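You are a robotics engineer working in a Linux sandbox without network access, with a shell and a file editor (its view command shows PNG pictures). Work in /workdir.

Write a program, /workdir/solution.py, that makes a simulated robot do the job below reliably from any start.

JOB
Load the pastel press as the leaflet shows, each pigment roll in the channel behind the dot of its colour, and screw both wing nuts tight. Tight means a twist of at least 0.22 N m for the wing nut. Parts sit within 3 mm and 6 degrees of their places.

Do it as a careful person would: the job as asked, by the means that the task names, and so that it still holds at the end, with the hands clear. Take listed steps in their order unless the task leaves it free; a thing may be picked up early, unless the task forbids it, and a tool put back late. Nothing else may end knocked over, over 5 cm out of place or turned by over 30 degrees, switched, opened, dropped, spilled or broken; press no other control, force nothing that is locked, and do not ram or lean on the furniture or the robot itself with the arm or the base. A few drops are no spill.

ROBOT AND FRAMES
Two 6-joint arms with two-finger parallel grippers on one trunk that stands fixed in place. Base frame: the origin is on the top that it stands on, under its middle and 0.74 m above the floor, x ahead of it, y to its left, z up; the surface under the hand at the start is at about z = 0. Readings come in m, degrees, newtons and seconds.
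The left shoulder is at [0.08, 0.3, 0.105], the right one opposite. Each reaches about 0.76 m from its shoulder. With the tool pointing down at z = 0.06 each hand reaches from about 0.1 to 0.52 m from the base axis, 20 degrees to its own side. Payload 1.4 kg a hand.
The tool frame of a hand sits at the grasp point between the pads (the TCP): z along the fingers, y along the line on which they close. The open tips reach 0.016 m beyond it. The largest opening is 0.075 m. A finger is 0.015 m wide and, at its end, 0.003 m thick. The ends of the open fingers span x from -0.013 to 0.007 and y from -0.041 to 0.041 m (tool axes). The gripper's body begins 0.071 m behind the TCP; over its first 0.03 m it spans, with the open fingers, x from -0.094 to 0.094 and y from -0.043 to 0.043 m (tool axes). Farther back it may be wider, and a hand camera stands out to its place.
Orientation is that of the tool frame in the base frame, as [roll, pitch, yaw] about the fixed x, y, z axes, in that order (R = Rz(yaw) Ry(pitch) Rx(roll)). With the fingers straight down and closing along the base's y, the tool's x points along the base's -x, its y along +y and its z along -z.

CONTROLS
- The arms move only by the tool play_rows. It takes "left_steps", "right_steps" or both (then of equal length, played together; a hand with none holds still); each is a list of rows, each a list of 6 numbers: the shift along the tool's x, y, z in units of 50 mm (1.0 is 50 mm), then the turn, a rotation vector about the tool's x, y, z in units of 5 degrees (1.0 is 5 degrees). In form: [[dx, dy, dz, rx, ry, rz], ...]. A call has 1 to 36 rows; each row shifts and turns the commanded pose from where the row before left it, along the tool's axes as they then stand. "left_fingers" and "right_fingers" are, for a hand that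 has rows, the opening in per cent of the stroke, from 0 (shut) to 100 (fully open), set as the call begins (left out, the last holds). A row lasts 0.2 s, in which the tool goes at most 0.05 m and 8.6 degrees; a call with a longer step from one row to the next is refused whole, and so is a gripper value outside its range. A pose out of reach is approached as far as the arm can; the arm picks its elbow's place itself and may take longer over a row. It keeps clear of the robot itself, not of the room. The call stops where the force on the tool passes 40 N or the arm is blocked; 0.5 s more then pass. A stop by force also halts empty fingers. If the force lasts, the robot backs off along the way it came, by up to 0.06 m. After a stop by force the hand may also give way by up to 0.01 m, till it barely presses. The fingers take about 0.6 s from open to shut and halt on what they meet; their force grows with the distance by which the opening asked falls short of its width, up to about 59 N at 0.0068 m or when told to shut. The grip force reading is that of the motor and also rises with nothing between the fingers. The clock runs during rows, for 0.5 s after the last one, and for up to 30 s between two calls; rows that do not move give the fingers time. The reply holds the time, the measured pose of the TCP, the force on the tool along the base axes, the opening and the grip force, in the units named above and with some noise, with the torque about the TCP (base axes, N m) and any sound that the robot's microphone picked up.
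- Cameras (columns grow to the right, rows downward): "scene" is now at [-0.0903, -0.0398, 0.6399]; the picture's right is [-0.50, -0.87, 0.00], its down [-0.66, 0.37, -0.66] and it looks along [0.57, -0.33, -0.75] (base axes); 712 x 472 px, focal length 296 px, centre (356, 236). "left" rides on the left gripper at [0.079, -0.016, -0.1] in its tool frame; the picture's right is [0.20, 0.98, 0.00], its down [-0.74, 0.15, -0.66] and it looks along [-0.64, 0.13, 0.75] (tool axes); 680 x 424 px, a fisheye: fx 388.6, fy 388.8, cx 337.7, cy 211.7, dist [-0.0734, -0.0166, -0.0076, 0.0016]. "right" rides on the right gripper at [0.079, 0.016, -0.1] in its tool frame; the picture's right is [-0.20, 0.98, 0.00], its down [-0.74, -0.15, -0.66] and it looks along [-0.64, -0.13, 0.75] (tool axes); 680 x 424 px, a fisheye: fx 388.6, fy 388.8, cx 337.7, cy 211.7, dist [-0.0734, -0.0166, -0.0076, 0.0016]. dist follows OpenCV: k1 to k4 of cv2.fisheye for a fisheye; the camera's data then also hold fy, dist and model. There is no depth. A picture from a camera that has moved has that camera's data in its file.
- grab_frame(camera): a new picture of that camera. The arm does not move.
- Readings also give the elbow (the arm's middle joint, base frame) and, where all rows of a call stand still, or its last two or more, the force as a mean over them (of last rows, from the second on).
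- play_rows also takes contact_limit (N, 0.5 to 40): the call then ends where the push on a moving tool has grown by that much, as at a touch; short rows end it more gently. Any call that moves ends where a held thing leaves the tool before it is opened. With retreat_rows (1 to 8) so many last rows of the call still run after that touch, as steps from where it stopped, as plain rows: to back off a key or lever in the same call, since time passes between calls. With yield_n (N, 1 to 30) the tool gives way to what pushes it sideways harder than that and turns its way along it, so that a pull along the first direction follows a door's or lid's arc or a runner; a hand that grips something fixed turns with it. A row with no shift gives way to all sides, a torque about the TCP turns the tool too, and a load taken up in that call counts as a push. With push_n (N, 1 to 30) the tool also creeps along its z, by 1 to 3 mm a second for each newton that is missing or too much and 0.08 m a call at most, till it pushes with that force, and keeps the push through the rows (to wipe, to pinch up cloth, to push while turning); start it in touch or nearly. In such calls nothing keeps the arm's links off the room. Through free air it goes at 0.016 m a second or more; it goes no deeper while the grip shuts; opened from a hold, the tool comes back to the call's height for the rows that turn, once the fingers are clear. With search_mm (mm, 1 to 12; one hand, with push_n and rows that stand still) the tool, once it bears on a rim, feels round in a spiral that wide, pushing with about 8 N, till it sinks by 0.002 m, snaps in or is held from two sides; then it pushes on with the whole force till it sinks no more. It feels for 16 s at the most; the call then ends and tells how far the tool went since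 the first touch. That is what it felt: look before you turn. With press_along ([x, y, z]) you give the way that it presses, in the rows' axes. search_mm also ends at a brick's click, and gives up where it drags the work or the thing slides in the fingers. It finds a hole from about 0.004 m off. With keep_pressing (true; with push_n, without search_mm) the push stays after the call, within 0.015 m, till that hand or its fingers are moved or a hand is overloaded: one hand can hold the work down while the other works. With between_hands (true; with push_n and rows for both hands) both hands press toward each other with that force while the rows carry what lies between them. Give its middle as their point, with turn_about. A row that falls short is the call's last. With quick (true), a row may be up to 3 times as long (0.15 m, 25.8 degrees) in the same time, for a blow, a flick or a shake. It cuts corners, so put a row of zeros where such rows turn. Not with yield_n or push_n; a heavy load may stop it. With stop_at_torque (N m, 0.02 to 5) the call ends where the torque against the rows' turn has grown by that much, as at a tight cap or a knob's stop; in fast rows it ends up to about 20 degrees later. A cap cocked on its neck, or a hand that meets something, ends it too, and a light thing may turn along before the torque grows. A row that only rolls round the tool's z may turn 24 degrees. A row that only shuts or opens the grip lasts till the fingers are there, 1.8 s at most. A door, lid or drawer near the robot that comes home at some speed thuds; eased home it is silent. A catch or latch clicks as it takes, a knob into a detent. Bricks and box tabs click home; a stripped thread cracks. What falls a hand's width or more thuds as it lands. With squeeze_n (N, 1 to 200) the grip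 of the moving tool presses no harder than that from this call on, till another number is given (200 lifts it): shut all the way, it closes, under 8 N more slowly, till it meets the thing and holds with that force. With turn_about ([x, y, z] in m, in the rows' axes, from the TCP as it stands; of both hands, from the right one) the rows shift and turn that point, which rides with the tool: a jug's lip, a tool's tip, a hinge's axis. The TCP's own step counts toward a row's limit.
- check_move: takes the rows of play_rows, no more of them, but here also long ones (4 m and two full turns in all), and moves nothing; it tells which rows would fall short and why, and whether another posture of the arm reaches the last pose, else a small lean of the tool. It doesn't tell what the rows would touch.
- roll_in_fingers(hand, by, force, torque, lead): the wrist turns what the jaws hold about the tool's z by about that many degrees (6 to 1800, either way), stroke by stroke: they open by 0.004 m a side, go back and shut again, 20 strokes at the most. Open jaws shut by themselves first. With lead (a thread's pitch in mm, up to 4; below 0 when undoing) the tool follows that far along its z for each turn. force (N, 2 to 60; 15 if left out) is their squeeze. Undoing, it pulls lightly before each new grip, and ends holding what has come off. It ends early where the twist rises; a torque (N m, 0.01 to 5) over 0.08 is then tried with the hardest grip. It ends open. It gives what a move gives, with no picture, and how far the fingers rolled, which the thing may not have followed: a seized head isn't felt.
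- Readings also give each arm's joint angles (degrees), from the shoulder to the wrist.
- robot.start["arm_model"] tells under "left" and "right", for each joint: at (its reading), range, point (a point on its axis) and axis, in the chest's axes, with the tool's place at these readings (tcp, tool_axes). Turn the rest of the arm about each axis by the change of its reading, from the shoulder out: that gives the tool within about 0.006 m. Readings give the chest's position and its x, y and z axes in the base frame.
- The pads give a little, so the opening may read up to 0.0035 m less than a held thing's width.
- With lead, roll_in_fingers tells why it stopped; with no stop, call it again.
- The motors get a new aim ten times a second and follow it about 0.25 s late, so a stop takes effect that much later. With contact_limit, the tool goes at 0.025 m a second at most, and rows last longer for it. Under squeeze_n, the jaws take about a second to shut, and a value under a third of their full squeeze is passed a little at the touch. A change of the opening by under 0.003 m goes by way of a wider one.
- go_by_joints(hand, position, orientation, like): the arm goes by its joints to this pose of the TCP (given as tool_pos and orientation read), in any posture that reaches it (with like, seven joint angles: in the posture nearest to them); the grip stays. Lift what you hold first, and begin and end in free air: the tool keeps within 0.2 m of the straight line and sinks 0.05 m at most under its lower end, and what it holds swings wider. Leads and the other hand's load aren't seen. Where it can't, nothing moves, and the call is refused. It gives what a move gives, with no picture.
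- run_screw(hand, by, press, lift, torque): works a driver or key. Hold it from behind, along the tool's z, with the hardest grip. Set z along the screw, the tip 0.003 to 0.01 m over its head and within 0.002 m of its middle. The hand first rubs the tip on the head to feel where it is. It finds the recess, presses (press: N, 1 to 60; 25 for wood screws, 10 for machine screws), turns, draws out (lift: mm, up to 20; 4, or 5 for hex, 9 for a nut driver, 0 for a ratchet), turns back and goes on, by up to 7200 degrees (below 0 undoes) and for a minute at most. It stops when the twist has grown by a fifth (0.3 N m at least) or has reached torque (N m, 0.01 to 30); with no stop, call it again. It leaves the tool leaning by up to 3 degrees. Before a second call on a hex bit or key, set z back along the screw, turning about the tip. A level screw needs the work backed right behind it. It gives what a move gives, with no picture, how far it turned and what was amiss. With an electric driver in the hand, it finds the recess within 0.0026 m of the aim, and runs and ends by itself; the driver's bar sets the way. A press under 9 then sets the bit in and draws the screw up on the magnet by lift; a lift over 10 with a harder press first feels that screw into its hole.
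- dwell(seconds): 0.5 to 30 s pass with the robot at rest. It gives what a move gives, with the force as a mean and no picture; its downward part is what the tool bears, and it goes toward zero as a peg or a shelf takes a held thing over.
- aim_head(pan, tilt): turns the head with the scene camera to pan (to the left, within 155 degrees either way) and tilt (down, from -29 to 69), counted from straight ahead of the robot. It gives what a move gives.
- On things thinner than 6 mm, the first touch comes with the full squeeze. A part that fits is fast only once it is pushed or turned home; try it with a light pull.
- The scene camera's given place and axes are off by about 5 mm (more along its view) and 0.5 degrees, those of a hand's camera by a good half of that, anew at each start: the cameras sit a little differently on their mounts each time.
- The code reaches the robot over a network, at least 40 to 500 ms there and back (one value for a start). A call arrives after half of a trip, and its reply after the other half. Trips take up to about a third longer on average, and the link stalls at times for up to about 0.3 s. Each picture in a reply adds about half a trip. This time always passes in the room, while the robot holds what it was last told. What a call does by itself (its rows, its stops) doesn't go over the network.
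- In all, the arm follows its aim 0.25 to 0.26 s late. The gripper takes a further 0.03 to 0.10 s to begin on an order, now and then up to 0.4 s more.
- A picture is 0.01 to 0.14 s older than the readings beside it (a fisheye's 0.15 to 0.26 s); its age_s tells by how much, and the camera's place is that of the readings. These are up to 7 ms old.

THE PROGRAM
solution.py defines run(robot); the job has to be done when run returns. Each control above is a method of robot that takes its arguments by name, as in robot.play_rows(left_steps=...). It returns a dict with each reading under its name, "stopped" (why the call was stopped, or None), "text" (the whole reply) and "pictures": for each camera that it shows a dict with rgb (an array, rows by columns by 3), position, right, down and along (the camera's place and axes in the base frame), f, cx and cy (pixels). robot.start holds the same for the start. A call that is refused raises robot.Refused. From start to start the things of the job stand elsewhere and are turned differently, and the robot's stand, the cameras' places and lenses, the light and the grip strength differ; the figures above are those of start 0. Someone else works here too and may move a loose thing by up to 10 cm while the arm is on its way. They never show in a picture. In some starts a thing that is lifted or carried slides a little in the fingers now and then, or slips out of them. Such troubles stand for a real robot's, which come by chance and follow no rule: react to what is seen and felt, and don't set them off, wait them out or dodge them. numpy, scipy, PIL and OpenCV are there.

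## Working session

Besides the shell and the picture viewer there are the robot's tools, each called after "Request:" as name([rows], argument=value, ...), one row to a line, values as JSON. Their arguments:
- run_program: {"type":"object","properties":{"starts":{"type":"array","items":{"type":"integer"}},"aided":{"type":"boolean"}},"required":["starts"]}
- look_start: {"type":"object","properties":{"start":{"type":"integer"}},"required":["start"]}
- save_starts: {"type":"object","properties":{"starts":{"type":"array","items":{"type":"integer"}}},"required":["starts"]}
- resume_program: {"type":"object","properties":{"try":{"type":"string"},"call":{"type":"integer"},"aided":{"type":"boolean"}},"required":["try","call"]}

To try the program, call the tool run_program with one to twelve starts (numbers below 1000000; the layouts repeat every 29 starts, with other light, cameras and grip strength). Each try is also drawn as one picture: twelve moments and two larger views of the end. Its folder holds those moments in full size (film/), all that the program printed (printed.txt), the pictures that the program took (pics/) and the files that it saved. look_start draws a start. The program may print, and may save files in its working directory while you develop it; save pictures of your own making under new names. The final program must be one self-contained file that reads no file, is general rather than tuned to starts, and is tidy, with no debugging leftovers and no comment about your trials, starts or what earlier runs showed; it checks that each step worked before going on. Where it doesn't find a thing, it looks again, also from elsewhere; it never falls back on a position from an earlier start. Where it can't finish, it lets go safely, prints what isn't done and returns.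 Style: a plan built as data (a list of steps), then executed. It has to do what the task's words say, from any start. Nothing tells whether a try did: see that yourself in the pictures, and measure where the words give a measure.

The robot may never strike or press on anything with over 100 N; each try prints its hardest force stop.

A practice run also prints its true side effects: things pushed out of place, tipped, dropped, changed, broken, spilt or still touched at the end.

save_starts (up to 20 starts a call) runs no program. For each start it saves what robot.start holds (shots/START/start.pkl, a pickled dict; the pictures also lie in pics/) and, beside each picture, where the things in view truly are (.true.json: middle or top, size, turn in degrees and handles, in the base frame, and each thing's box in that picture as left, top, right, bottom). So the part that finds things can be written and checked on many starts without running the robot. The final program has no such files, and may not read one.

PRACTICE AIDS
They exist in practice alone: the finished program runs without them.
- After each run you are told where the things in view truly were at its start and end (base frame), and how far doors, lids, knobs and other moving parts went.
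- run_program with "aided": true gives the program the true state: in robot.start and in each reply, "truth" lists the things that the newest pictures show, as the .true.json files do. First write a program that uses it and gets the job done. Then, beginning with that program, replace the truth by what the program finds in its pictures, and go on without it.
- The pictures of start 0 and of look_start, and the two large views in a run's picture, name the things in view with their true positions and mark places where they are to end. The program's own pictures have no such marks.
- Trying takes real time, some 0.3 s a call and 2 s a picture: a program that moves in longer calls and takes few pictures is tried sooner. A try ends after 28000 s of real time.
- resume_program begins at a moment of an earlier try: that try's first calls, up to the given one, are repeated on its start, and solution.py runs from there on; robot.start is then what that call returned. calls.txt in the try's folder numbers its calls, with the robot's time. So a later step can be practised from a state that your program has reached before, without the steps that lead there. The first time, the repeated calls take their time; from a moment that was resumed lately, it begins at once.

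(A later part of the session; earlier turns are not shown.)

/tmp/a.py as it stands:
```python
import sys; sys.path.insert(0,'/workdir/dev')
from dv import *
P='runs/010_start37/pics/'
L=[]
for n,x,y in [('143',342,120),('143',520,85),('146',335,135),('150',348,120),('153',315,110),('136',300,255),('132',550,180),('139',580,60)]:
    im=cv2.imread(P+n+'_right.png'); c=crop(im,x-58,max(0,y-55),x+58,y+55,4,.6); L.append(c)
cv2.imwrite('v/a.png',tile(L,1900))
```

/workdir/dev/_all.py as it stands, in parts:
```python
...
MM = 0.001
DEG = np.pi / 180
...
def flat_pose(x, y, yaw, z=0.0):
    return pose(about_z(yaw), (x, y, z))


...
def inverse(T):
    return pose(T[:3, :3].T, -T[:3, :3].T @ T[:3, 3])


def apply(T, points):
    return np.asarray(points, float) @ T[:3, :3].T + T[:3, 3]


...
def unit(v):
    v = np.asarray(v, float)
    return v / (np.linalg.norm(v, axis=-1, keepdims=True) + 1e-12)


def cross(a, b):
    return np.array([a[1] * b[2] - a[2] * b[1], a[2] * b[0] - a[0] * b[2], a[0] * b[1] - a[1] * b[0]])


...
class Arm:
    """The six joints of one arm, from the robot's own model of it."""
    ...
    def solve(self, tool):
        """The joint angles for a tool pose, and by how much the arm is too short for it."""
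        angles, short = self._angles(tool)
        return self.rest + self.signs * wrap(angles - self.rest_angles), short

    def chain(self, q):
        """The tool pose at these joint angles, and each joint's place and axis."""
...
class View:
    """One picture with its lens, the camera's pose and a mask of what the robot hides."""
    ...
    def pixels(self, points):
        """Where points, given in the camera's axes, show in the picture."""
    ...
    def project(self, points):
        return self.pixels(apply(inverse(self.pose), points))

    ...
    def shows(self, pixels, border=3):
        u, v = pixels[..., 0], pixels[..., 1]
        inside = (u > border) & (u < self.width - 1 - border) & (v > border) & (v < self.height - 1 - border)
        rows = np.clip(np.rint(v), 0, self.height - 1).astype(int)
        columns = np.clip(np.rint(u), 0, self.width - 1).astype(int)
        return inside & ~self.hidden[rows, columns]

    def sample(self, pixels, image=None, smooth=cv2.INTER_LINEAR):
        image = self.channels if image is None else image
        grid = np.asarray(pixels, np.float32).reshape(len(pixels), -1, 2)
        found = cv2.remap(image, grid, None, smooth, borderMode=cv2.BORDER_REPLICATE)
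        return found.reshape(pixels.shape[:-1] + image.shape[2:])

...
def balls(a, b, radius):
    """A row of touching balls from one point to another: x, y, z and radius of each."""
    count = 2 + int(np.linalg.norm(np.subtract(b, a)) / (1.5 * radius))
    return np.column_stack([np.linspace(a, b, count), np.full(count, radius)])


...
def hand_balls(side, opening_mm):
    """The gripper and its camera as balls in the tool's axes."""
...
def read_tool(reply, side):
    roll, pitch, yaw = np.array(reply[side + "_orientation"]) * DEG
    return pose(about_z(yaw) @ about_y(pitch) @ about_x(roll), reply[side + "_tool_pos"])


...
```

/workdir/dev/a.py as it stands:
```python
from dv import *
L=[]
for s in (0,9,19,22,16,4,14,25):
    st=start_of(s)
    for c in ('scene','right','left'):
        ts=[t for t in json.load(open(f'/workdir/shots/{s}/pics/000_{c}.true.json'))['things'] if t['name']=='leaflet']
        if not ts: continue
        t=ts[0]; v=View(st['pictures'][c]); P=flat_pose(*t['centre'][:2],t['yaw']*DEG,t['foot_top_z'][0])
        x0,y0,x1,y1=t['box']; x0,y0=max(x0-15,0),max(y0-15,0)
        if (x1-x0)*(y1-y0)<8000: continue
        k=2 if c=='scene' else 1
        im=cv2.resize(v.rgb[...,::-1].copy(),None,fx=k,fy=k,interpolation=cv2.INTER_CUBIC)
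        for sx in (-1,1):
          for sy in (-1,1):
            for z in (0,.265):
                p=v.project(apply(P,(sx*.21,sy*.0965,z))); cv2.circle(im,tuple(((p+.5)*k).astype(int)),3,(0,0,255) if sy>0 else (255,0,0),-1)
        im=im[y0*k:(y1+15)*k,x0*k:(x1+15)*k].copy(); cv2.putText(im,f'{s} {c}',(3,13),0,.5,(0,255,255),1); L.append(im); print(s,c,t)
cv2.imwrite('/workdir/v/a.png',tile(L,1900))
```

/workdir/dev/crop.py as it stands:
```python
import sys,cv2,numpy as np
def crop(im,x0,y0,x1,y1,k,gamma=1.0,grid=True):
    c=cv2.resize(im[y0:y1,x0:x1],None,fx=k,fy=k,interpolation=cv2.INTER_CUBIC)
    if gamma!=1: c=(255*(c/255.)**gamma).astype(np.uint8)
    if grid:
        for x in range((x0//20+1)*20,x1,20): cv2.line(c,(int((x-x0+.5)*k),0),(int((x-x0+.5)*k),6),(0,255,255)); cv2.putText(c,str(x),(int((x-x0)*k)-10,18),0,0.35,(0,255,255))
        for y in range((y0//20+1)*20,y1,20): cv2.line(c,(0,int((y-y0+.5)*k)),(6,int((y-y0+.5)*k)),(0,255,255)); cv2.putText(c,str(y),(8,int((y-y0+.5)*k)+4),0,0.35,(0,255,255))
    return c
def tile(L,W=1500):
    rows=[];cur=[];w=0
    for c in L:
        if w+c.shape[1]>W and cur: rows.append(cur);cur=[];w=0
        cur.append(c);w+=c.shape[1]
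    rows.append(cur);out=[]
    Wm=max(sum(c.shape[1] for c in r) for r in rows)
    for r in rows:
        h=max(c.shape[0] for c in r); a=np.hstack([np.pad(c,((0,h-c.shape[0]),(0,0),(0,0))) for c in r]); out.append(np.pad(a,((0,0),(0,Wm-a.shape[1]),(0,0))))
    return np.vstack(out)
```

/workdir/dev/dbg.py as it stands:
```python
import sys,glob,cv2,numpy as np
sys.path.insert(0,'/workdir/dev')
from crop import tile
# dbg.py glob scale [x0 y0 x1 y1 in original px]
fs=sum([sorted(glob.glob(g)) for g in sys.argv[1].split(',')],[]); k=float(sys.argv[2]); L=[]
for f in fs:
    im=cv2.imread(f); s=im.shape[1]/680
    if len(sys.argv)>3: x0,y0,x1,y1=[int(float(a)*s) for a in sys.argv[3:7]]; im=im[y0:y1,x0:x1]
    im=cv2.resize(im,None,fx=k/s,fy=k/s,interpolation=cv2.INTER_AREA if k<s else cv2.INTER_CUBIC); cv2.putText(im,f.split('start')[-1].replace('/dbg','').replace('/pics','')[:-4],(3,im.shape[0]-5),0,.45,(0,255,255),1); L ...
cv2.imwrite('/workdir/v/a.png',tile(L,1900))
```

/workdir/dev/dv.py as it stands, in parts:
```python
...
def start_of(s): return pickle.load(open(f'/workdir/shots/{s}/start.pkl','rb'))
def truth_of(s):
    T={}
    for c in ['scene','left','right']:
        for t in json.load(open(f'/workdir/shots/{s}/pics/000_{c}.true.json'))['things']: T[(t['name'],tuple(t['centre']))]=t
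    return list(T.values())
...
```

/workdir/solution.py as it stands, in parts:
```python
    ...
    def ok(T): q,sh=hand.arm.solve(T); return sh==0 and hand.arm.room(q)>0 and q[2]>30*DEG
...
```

View /workdir/v/a.png

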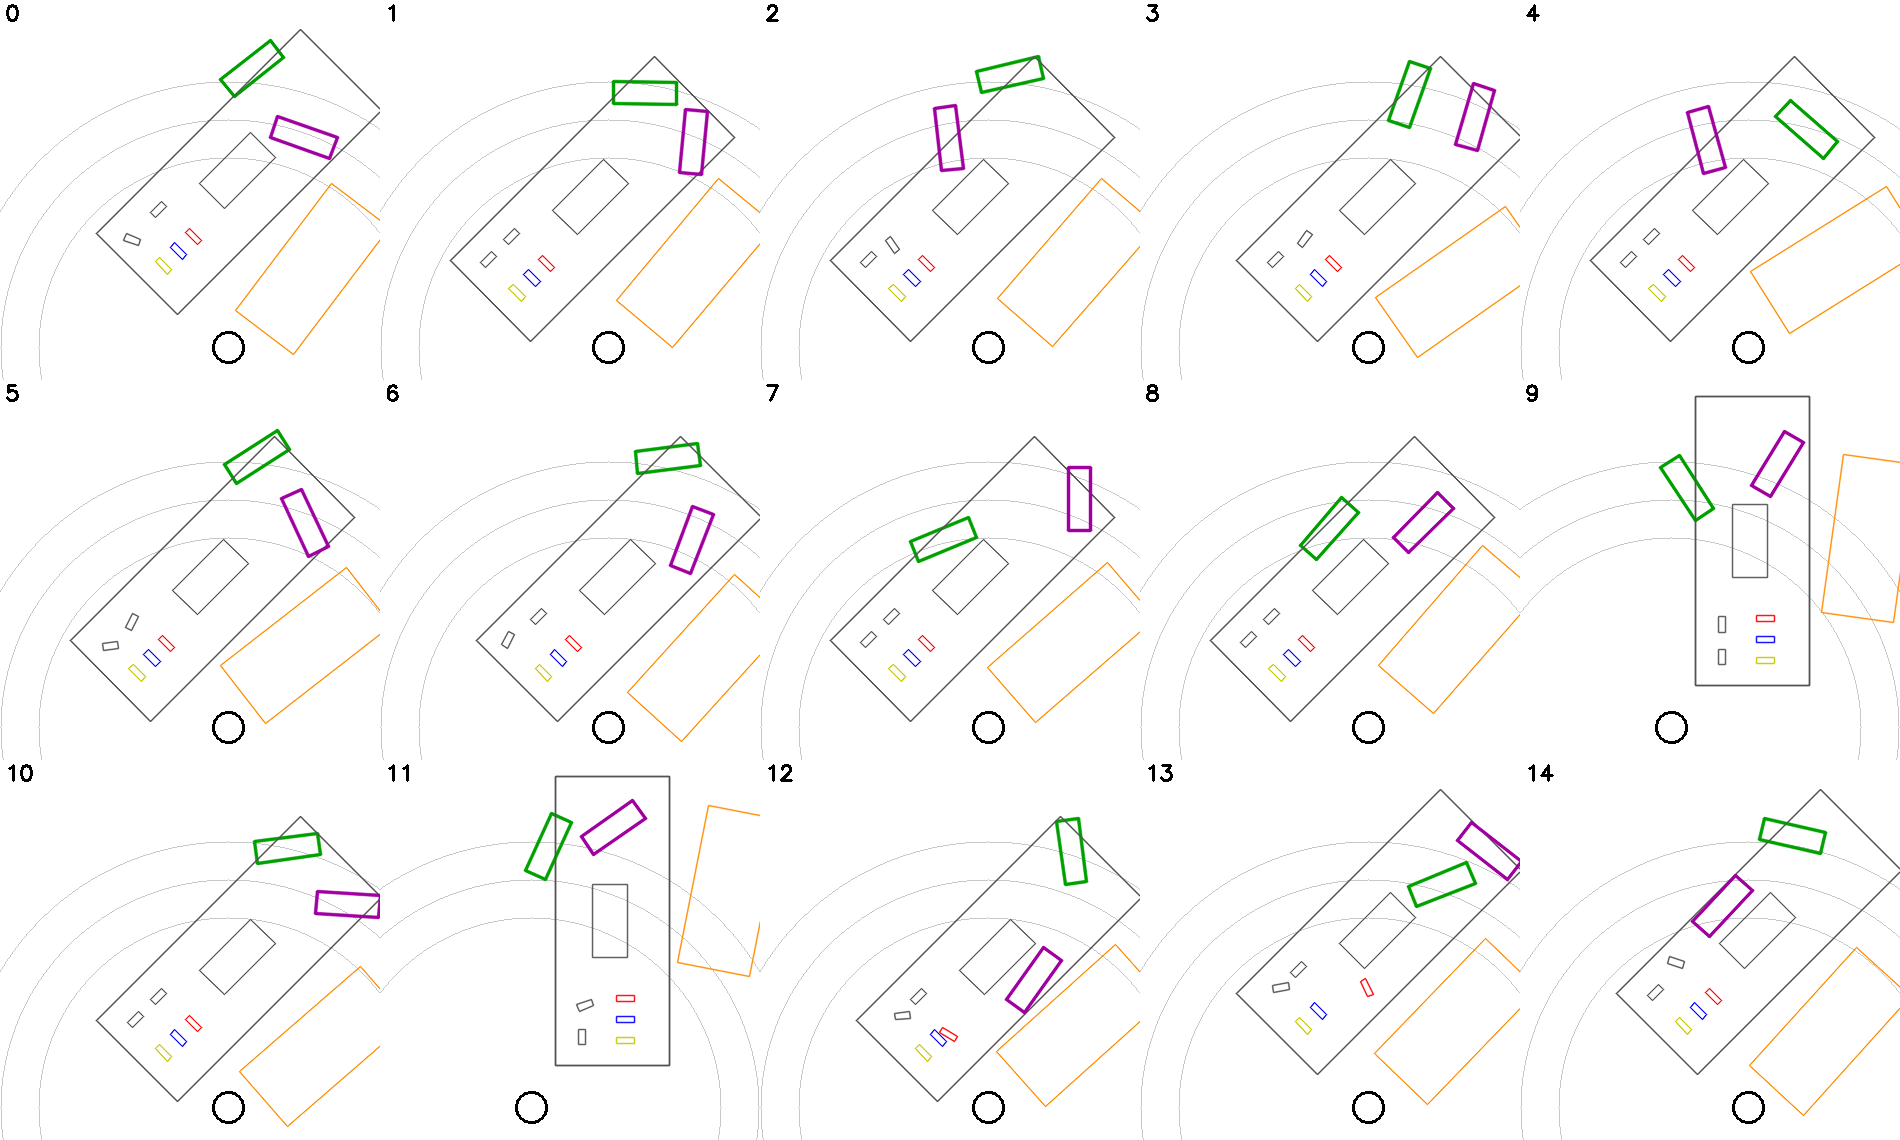

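```bash
cd /workdir/dev; sed -i "s/if t\['name'\]=='leaflet'\]/if t['name']=='leaflet' and 'box' in t]/; s/; print(s,c,t)//" a.py; python3 a.py
```

```text
(no output)
```

View /workdir/v/a.png

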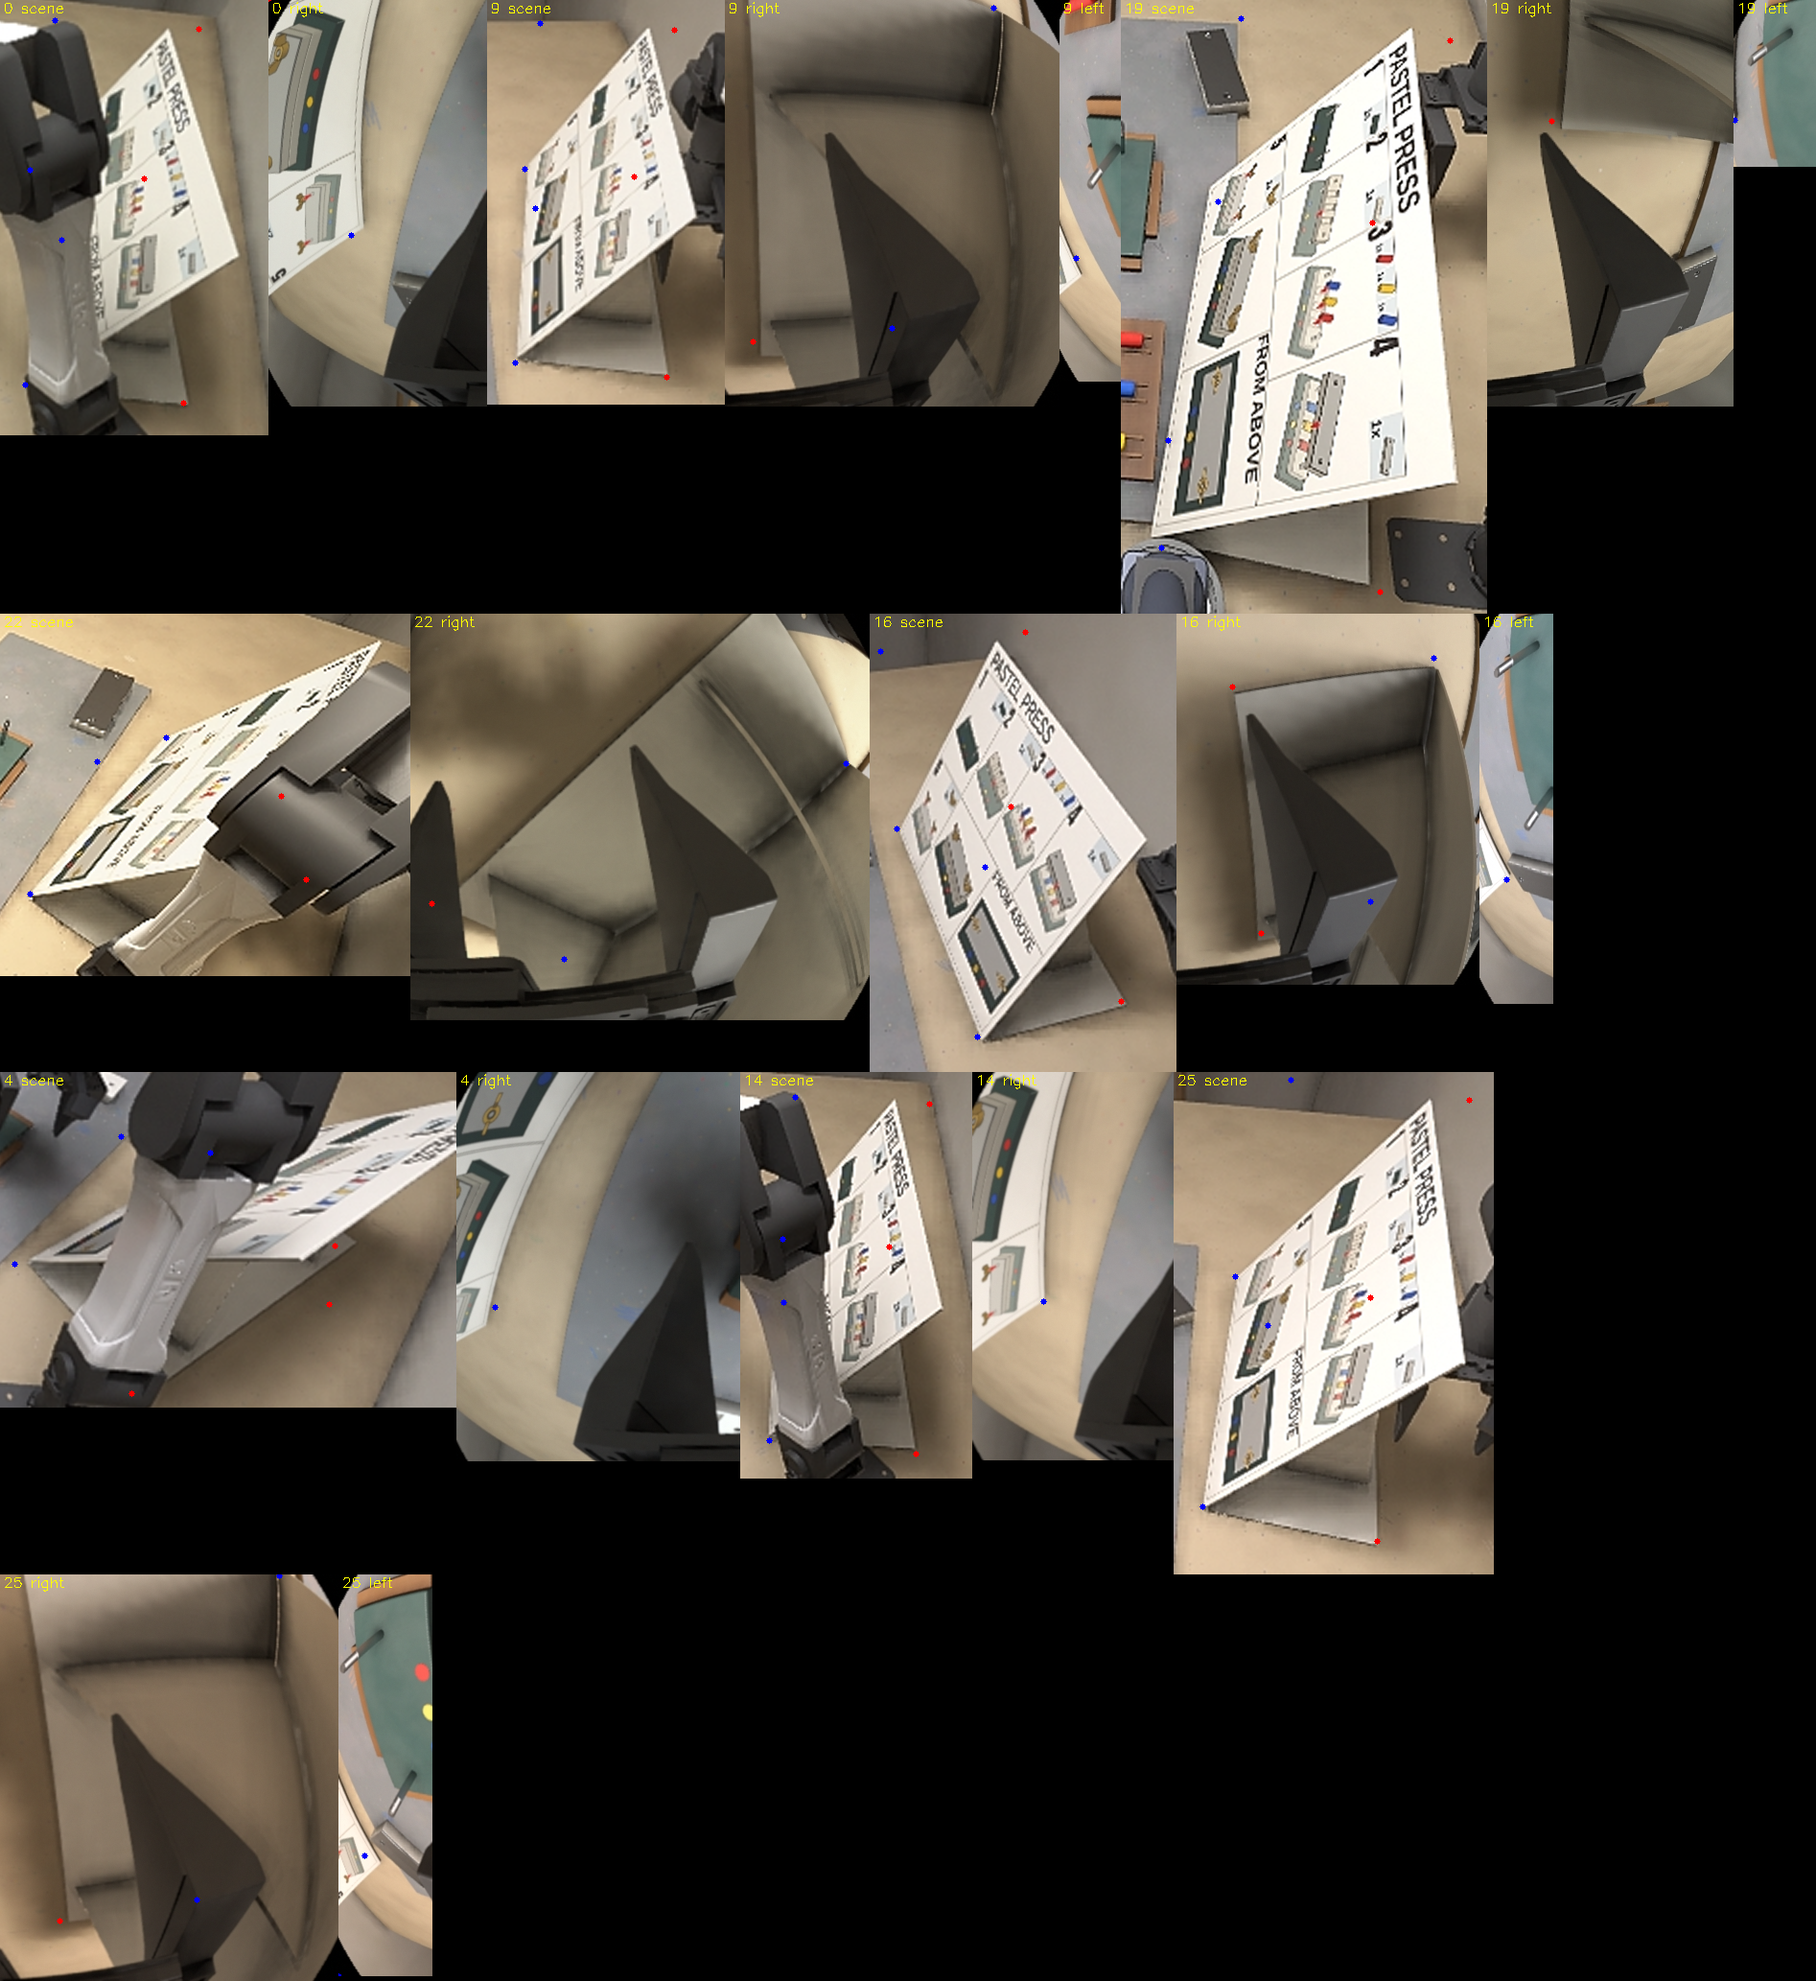

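```bash
cd /workdir; python3 dev/dbg.py 'runs/020_start1[1459]/pics/0[01][2570]_*t.png' 0.69; ls runs/020_start19/pics runs/020_start11/pics | tr '\n' ' '; grep -i -A3 leaflet runs/020_start14/printed.txt | head; cat runs/020_start14/calls.txt | head -30
```

```text
runs/020_start11/pics: 000_left.json 000_left.png 000_right.json 000_right.png 000_scene.json 000_scene.png 002_left.json 002_left.png 005_left.json 005_left.png 008_left.json 008_left.png 010_left.json 010_left.png 013_left.json 013_left.png 017_left.json 017_left.png 021_left.json 021_left.png 029_left.json 029_left.png 033_left.json 033_left.png 041_left.json 041_left.png  runs/020_start19/pics: 000_left.json 000_left.png 000_right.json 000_right.png 000_scene.json 000_scene.png 002_left.json 002_left.png 005_left.json 005_left.png 007_left.json 007_left.png 010_left.json 010_left.png 012_left.json 012_left.png 016_left.json 016_left.png 020_left.json 020_left.png 028_left.json 028_left.png 032_left.json 032_left.png 040_left.json 040_left.png 1 2.0 s play_rows
2 2.1 s grab_frame
3 5.8 s play_rows
4 5.9 s grab_frame
5 10.7 s play_rows
6 10.7 s grab_frame
7 14.9 s play_rows
8 15.0 s grab_frame
9 17.9 s play_rows
10 18.0 s grab_frame
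11 21.2 s play_rows
12 23.6 s play_rows
13 23.6 s grab_frame
14 28.8 s play_rows
15 30.7 s play_rows
16 30.8 s grab_frame
17 34.5 s play_rows
18 36.9 s play_rows
19 39.5 s play_rows
20 41.9 s play_rows
21 44.3 s play_rows
22 44.4 s grab_frame
23 46.8 s play_rows
24 48.6 s play_rows
25 48.7 s grab_frame
26 52.5 s play_rows
27 55.1 s play_rows
28 57.7 s play_rows
29 59.9 s play_rows
30 62.2 s play_rows
```

View /workdir/v/a.png

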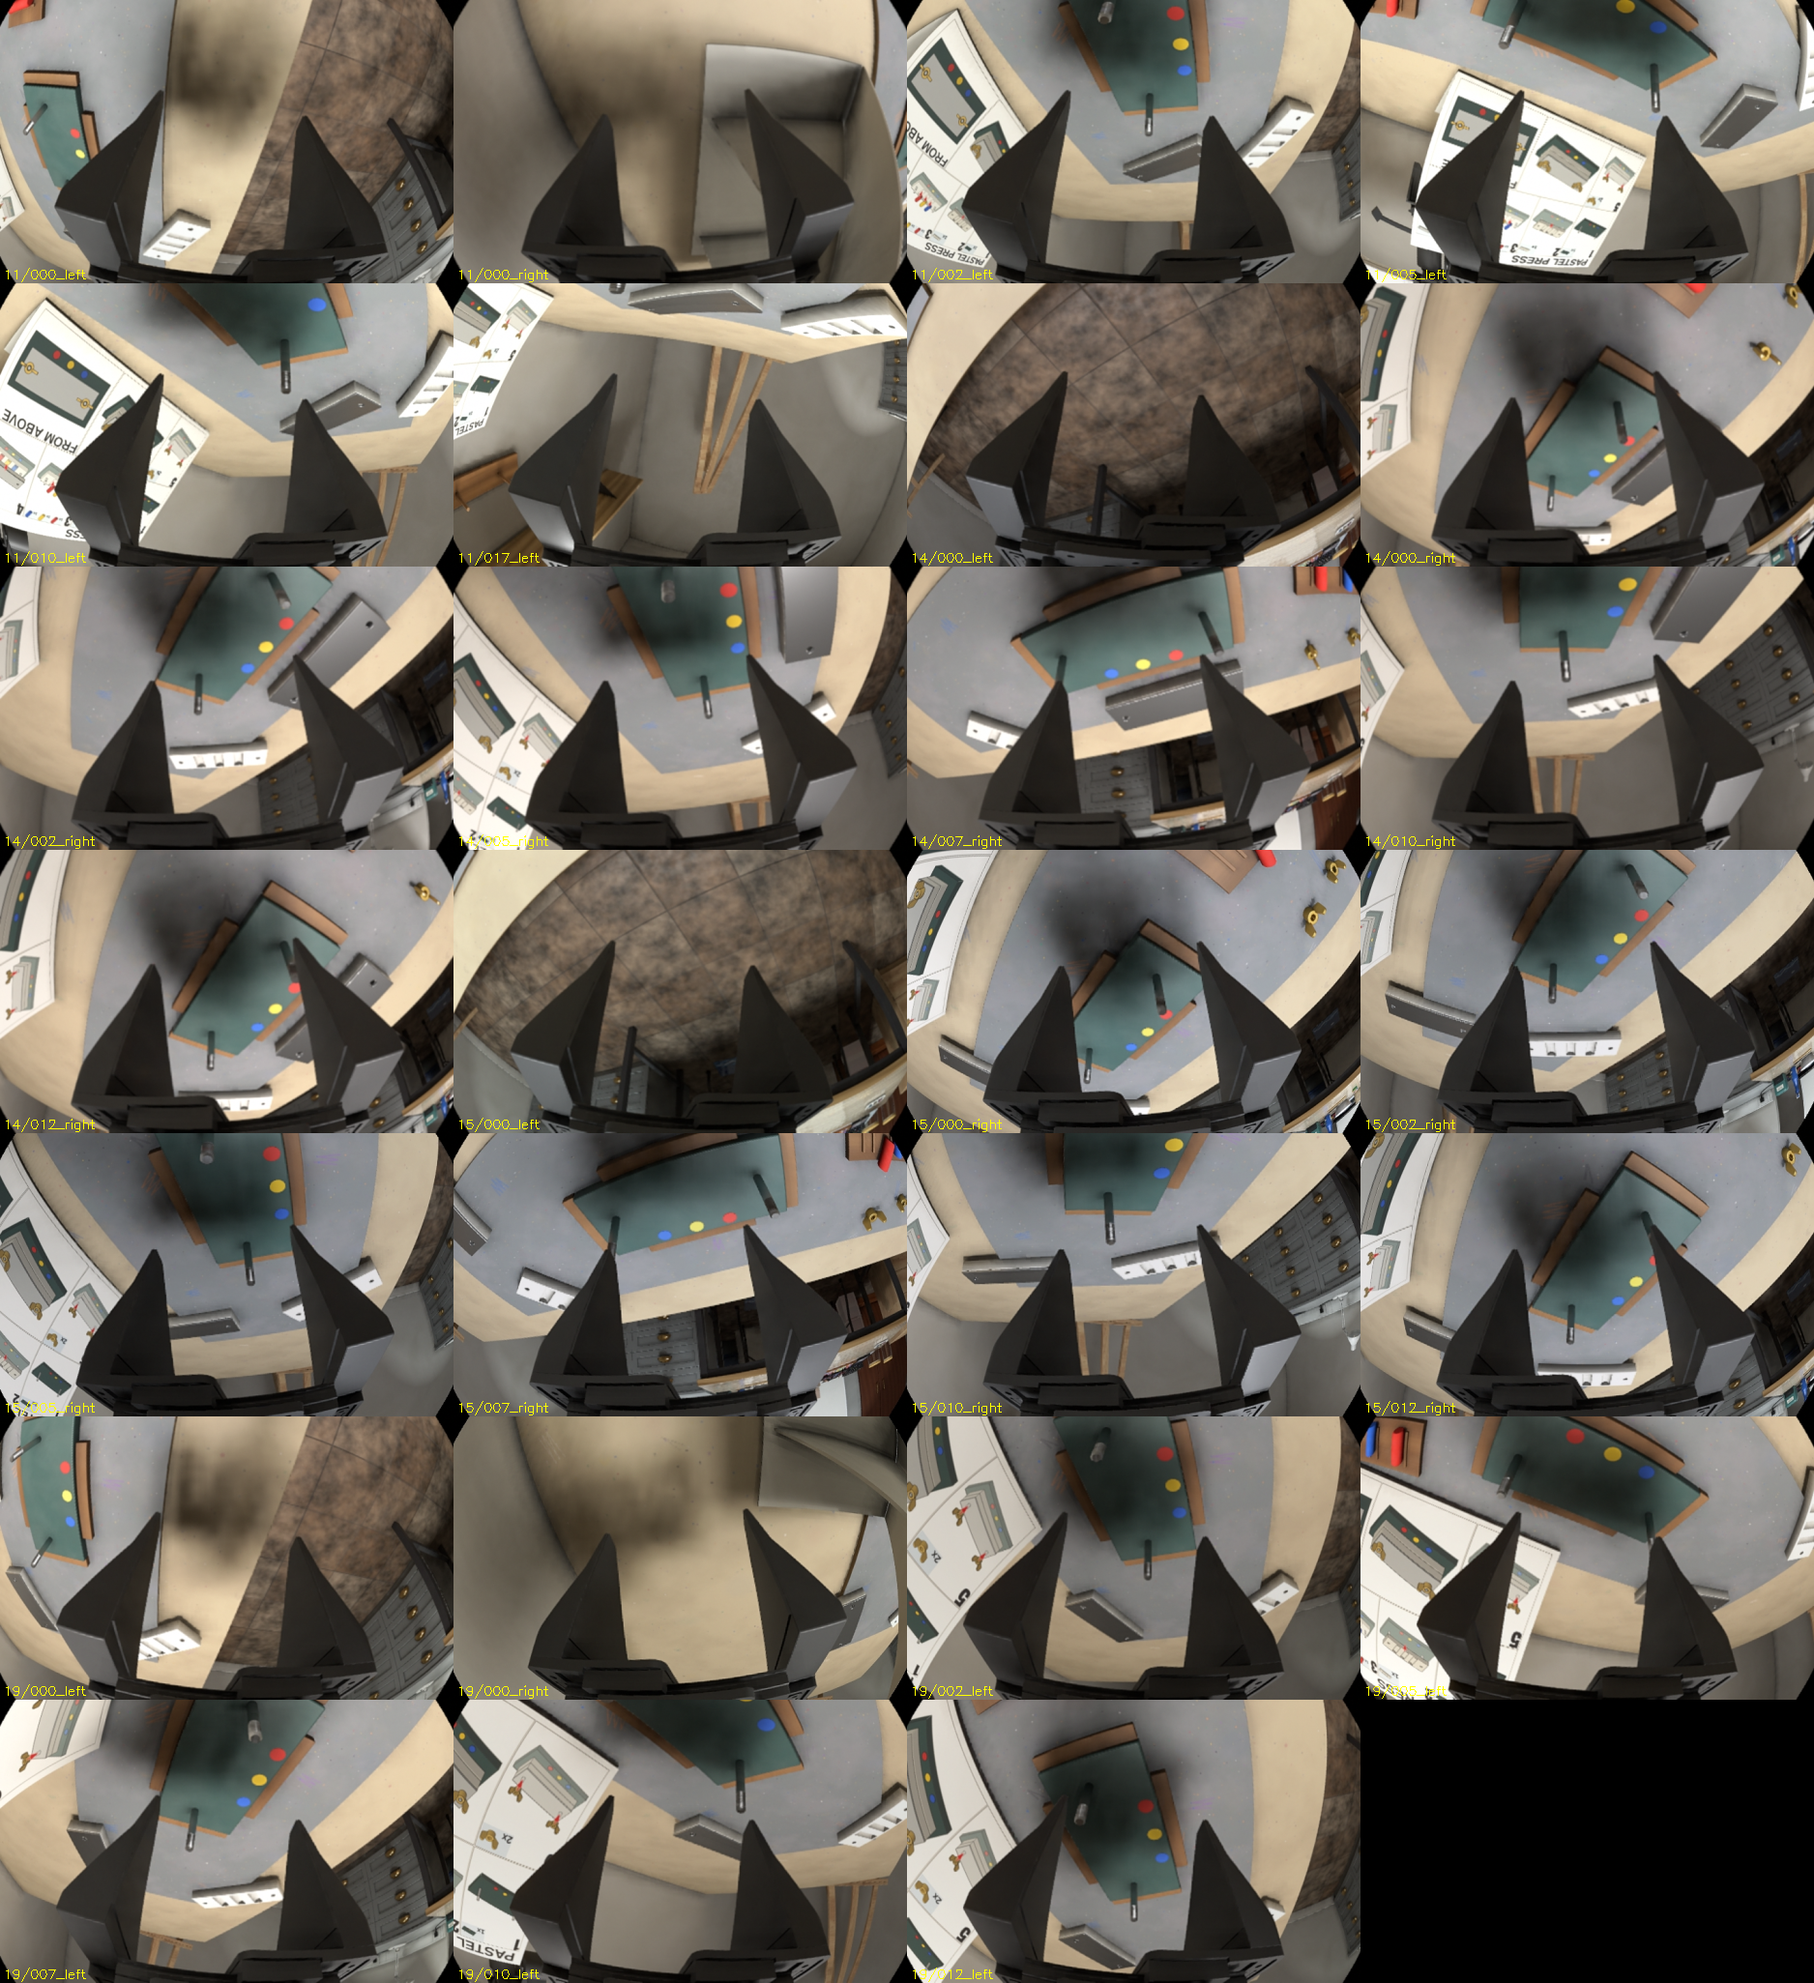

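```bash
cd /workdir/dev; cat > a.py <<'EOF'
from dv import *
L=[]
for s,side in ((0,'right'),(4,'right'),(19,'left'),(9,'left'),(22,'right'),(3,'right')):
    st=start_of(s); arm=Arm(st,side); T=read_tool(st,side); q=arm.solve(T)[0]; tool,p,ax=arm.chain(q)
    if s==0: print(arm.points/MM,arm.axes,arm.rest/DEG,arm.rest_tool,q/DEG,p/MM,tool,sep='\n')
    v=View(st['pictures']['scene']); k=2
    im=cv2.resize((255*(v.rgb[...,::-1]/255.)**.7).astype(np.uint8),None,fx=k,fy=k,interpolation=cv2.INTER_CUBIC)
    up=unit(cross(p[3]-p[2],ax[2])); up*=np.sign(up[2])
    hb=hand_balls(side,75); hb=np.column_stack([apply(tool,hb[:,:3]),hb[:,3]])
    B=np.vstack([balls(p[1],p[2],.04),balls(p[2],p[3],.04),balls(p[3],p[4],.04),hb])
    for b in B:
        c=apply(inverse(v.pose),b[:3]); cv2.circle(im,tuple(((v.pixels(c)+.5)*k).astype(int)),int(k*b[3]/c[2]*v.focal[0]),(0,255,0),1)
    for a in p: cv2.circle(im,tuple(((v.project(a)+.5)*k).astype(int)),3,(0,0,255),-1)
    uv=v.project(B[:,:3]); lo=np.clip(uv.min(0)-50,0,999).astype(int)*k; hi=(uv.max(0)+50).astype(int)*k
    L.append(im[lo[1]:hi[1],lo[0]:hi[0]])
cv2.imwrite('/workdir/v/a.png',tile(L,1900))
EOF
python3 a.py
```

```text
[[  60.1 -300.    64. ]
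 [  80.1 -299.8  104.9]
 [ 195.6 -298.9  342.3]
 [ 447.  -297.   362.3]
 [ 484.6 -296.7  287.3]
 [ 444.1 -296.5  253. ]]
[[ 0.    0.    1.  ]
 [-0.01  1.    0.  ]
 [-0.01  1.    0.  ]
 [-0.01  1.    0.  ]
 [-1.   -0.01  0.03]
 [-0.03  0.02 -1.  ]]
[ 0.45 25.95 73.28 82.3  89.09  0.24]
[[-1.   -0.   -0.03  0.4 ]
 [-0.    1.    0.02 -0.29]
 [ 0.03  0.02 -1.    0.12]
 [ 0.    0.    0.    1.  ]]
[ 0.46 25.93 73.28 82.3  89.09  0.26]
[[  60.1  -300.     64.  ]
 [  80.1  -299.79  104.9 ]
 [ 195.52 -298.87  342.34]
 [ 446.92 -296.9   362.42]
 [ 484.54 -296.59  287.43]
 [ 444.05 -296.4   253.12]]
[[-1.   -0.   -0.03  0.4 ]
 [-0.    1.    0.02 -0.29]
 [ 0.03  0.02 -1.    0.12]
 [ 0.    0.    0.    1.  ]]
```

View /workdir/v/a.png

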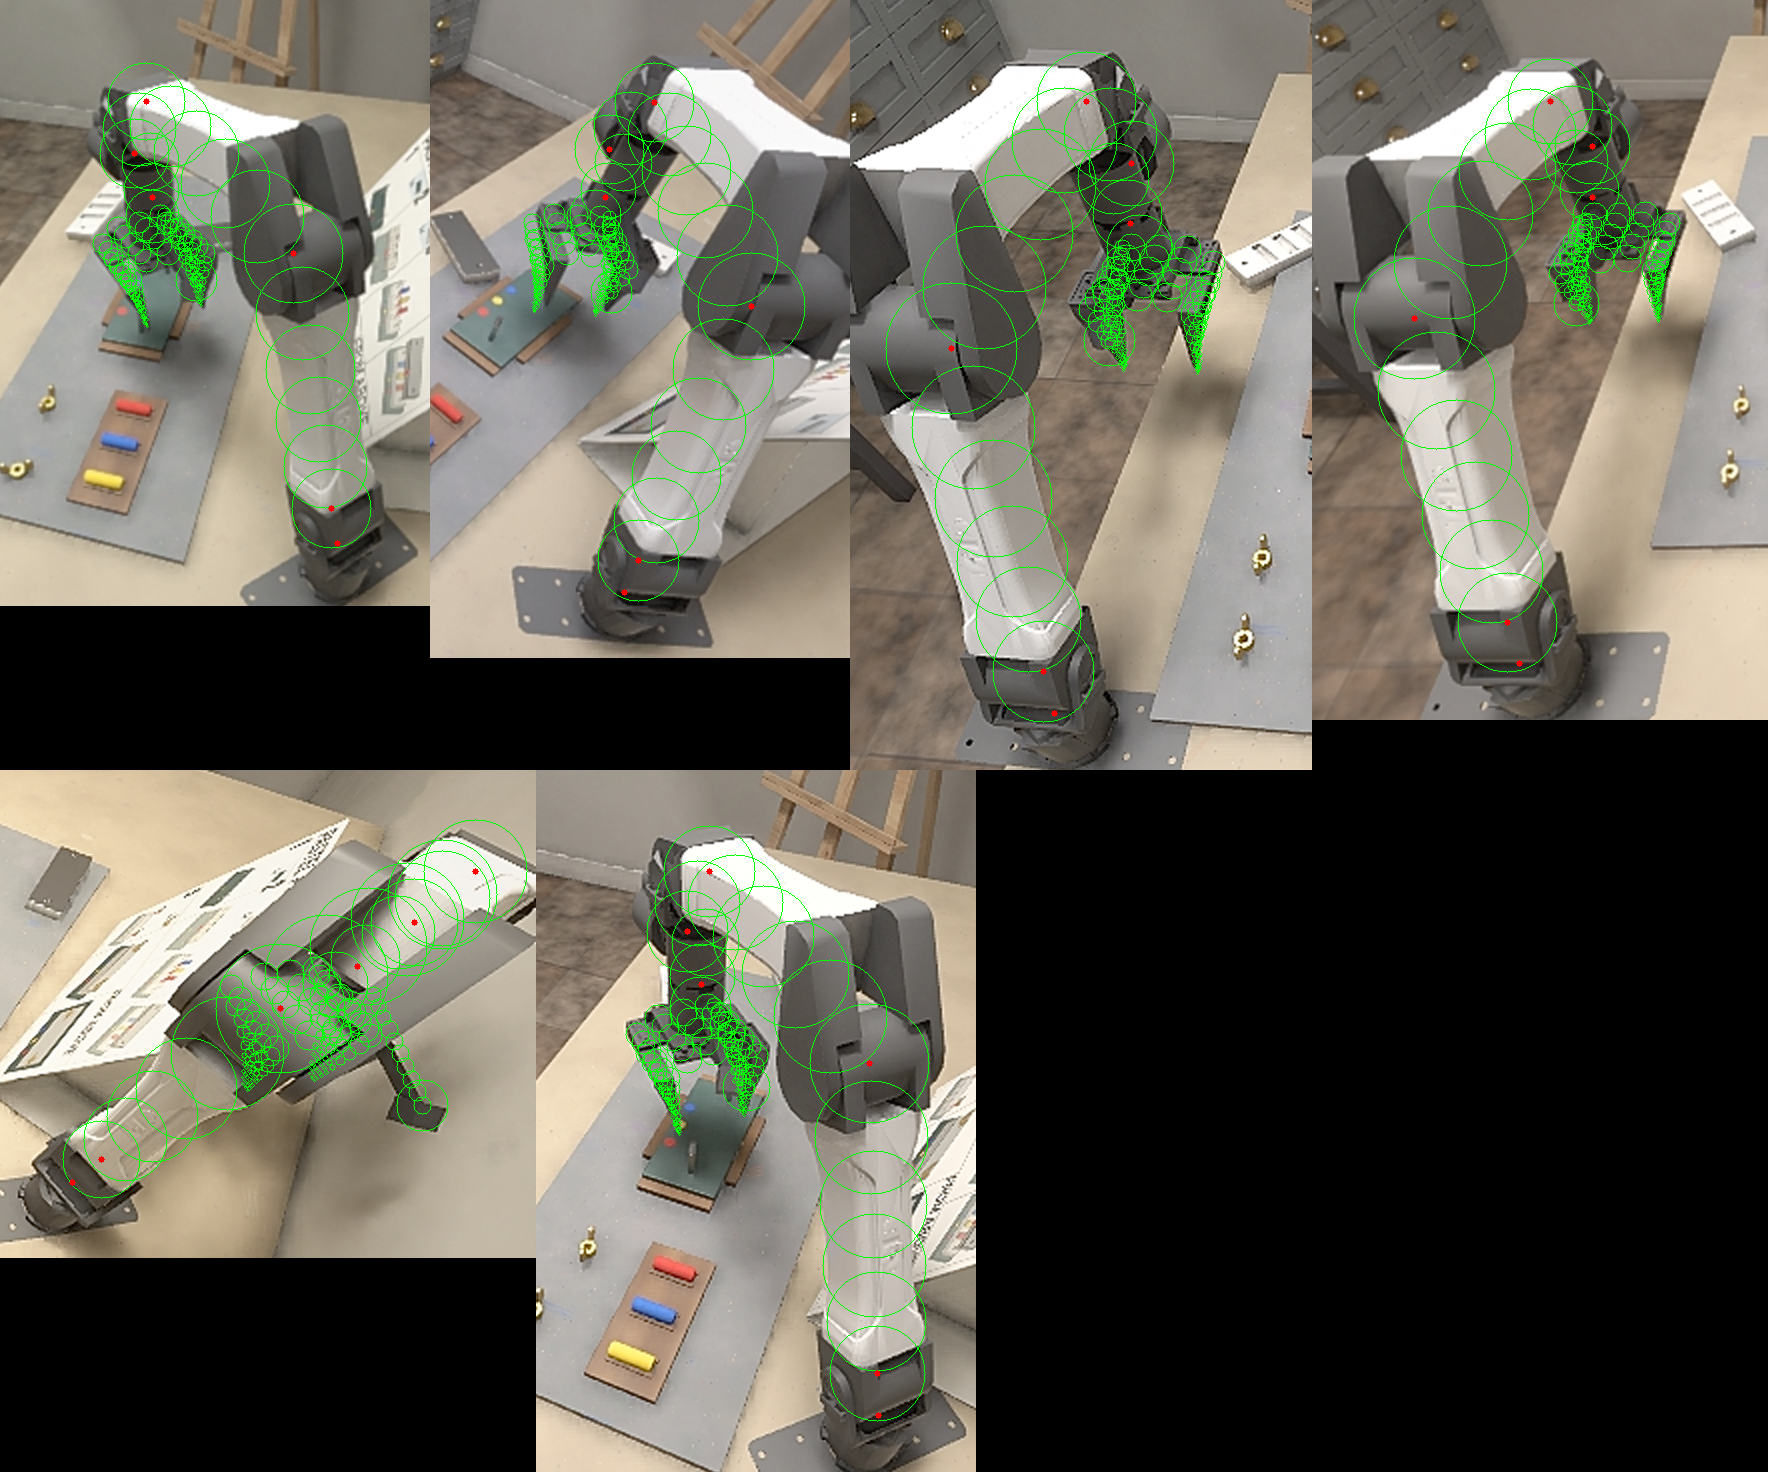

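```bash
cd /workdir/dev; cat > a.py <<'EOF'
from dv import *
for s in range(29):
    if s==22: continue
    st=start_of(s); v=View(st['pictures']['scene']); T={t['name']:t for t in truth_of(s)}
    b=T['press work board']; B=flat_pose(*b['centre'][:2],b['yaw']*DEG); l=T['leaflet']; Lf=flat_pose(*l['centre'][:2],l['yaw']*DEG)
    def col(P,pts,q=50):
        uv=v.project(apply(P,pts)); ok=v.shows(uv); 
        if ok.sum()<3: return np.full(3,np.nan)
        return np.percentile(v.sample(uv[ok],v.rgb.astype(np.float32)),q,axis=0)
    g=lambda x0,x1,y0,y1,z: np.array([(x,y,z) for x in np.linspace(x0,x1,15) for y in np.linspace(y0,y1,15)])
    tab=col(np.eye(4),g(0.05,.85,-.55,.3,0)); t2=col(B,g(-.3,.4,-.2,-.17,0)); bo=col(B,g(.12,.37,-.14,-.03,.01)); tray=col(B,g(.19,.33,.01,.06,.018)); bed=col(B,g(-.08,.08,-.03,.03,.023))
    lf=col(Lf,np.array([(x,-.0965+.1525*u,.265*u) for x in np.linspace(-.2,.2,15) for u in np.linspace(.05,.95,15)]),75)
    f=lambda c: np.array([np.log(c[2]/t2[2]),np.log(c[2]/c[0])-np.log(t2[2]/t2[0]),np.log(c[1]/c[0])-np.log(t2[1]/t2[0])])
    print(s,t2.round(),'all',f(tab),'board',f(bo),'tray',f(tray),'bed',f(bed),'leaf',f(lf))
EOF
python3 a.py
```

```text
0 [206. 188. 153.] all [-0.51  0.08  0.03] board [-0.08  0.28  0.1 ] tray [-0.67 -0.24 -0.18] bed [-0.58  0.42  0.29] leaf [0.28 0.24 0.1 ]
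1 [191. 181. 157.] all [-0.52  0.11  0.06] board [-0.1   0.28  0.1 ] tray [-0.62 -0.18 -0.16] bed [-0.59  0.43  0.31] leaf [0.27 0.22 0.1 ]
2 [226. 200. 162.] all [-0.44  0.09  0.09] board [-0.05  0.27  0.09] tray [-0.55 -0.18 -0.15] bed [-0.55  0.42  0.3 ] leaf [0.32 0.25 0.09]
3 [228. 202. 165.] all [-0.58  0.07  0.03] board [-0.07  0.27  0.09] tray [-0.59 -0.2  -0.16] bed [-1.21  0.36  0.27] leaf [0.32 0.22 0.08]
4 [199. 178. 154.] all [-0.34  0.1   0.06] board [-0.05  0.28  0.11] tray [-0.56 -0.19 -0.15] bed [-0.48  0.46  0.33] leaf [0.11 0.17 0.06]
5 [183. 164. 142.] all [-0.45  0.08  0.03] board [-0.06  0.28  0.11] tray [-0.59 -0.18 -0.16] bed [-0.56  0.45  0.33] leaf [0.25 0.2  0.08]
6 [211. 185. 154.] all [-0.55  0.06  0.  ] board [-0.07  0.28  0.1 ] tray [-0.6  -0.2  -0.16] bed [-1.29  0.34  0.25] leaf [0.33 0.21 0.08]
7 [196. 185. 152.] all [-0.57  0.04  0.06] board [-0.07  0.28  0.1 ] tray [-0.56 -0.16 -0.15] bed [-0.46  0.46  0.34] leaf [0.16 0.21 0.06]
8 [183. 172. 155.] all [-0.54  0.08  0.05] board [-0.06  0.3   0.11] tray [-0.59 -0.17 -0.15] bed [-0.63  0.46  0.33] leaf [0.3  0.25 0.11]
9 [173. 151. 122.] all [0.12 0.21 0.08] board [0.16 0.3  0.11] tray [-0.33 -0.18 -0.15] bed [-0.09  0.48  0.32] leaf [0.62 0.28 0.11]
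10 [224. 201. 165.] all [-0.53  0.1   0.04] board [-0.07  0.27  0.09] tray [-0.62 -0.21 -0.17] bed [-1.22  0.38  0.29] leaf [0.33 0.23 0.08]
11 [177. 158. 130.] all [0.14 0.22 0.1 ] board [0.17 0.3  0.11] tray [-0.29 -0.15 -0.13] bed [-0.1   0.47  0.33] leaf [0.58 0.25 0.1 ]
12 [243. 225. 193.] all [-0.59 -0.05 -0.05] board [-0.08  0.19  0.05] tray [-0.57 -0.26 -0.18] bed [-1.07  0.3   0.22] leaf [0.22 0.22 0.07]
13 [249. 210. 167.] all [-0.33  0.1   0.03] board [-0.05  0.26  0.08] tray [-0.52 -0.17 -0.13] bed [-0.61  0.37  0.26] leaf [0.18 0.24 0.09]
14 [210. 187. 157.] all [-0.49  0.14  0.05] board [-0.07  0.28  0.1 ] tray [-0.63 -0.2  -0.16] bed [-0.58  0.42  0.29] leaf [0.29 0.22 0.09]
15 [230. 213. 182.] all [-0.3   0.17  0.04] board [-0.07  0.26  0.09] tray [-0.6  -0.21 -0.15] bed [-0.61  0.4   0.28] leaf [0.17 0.19 0.06]
16 [148. 129. 105.] all [0.24 0.25 0.09] board [0.23 0.34 0.12] tray [-0.22 -0.14 -0.14] bed [-0.02  0.5   0.33] leaf [0.73 0.27 0.1 ]
17 [227. 197. 163.] all [-0.37  0.13  0.05] board [-0.05  0.28  0.1 ] tray [-0.58 -0.21 -0.16] bed [-0.5   0.44  0.31] leaf [-0.01  0.24  0.07]
18 [255. 235. 199.] all [-0.42  0.02 -0.03] board [-0.08  0.18  0.03] tray [-0.6  -0.27 -0.22] bed [-0.57  0.34  0.23] leaf [0.22 0.23 0.08]
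19 [166. 149. 124.] all [0.11 0.2  0.08] board [0.17 0.28 0.1 ] tray [-0.29 -0.18 -0.15] bed [-0.09  0.43  0.3 ] leaf [0.67 0.24 0.09]
20 [205. 186. 166.] all [-0.68  0.02 -0.  ] board [-0.07  0.28  0.1 ] tray [-0.6  -0.19 -0.17] bed [-1.29  0.4   0.29] leaf [0.31 0.2  0.08]
21 [210. 189. 164.] all [-0.28  0.1   0.02] board [-0.05  0.27  0.1 ] tray [-0.56 -0.16 -0.14] bed [-0.52  0.45  0.31] leaf [0.38 0.27 0.11]
23 [216. 193. 163.] all [-0.4   0.07  0.02] board [-0.06  0.27  0.1 ] tray [-0.59 -0.21 -0.16] bed [-0.71  0.41  0.29] leaf [0.31 0.22 0.08]
24 [195. 176. 157.] all [0.19 0.2  0.07] board [0.18 0.3  0.11] tray [-0.26 -0.13 -0.13] bed [-0.05  0.49  0.34] leaf [0.48 0.21 0.1 ]
25 [164. 143. 115.] all [0.21 0.22 0.07] board [0.25 0.33 0.11] tray [-0.21 -0.16 -0.15] bed [-0.01  0.49  0.32] leaf [0.72 0.29 0.11]
26 [226. 196. 155.] all [-0.52  0.09  0.01] board [-0.08  0.26  0.09] tray [-0.59 -0.19 -0.15] bed [-1.09  0.35  0.26] leaf [0.29 0.22 0.08]
27 [208. 185. 151.] all [-0.45  0.18  0.05] board [-0.05  0.27  0.1 ] tray [-0.61 -0.22 -0.17] bed [-0.84  0.34  0.21] leaf [0.37 0.23 0.09]
28 [190. 164. 130.] all [0.18 0.23 0.08] board [0.22 0.31 0.11] tray [-0.24 -0.14 -0.13] bed [-0.02  0.46  0.31] leaf [0.59 0.31 0.12]
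```

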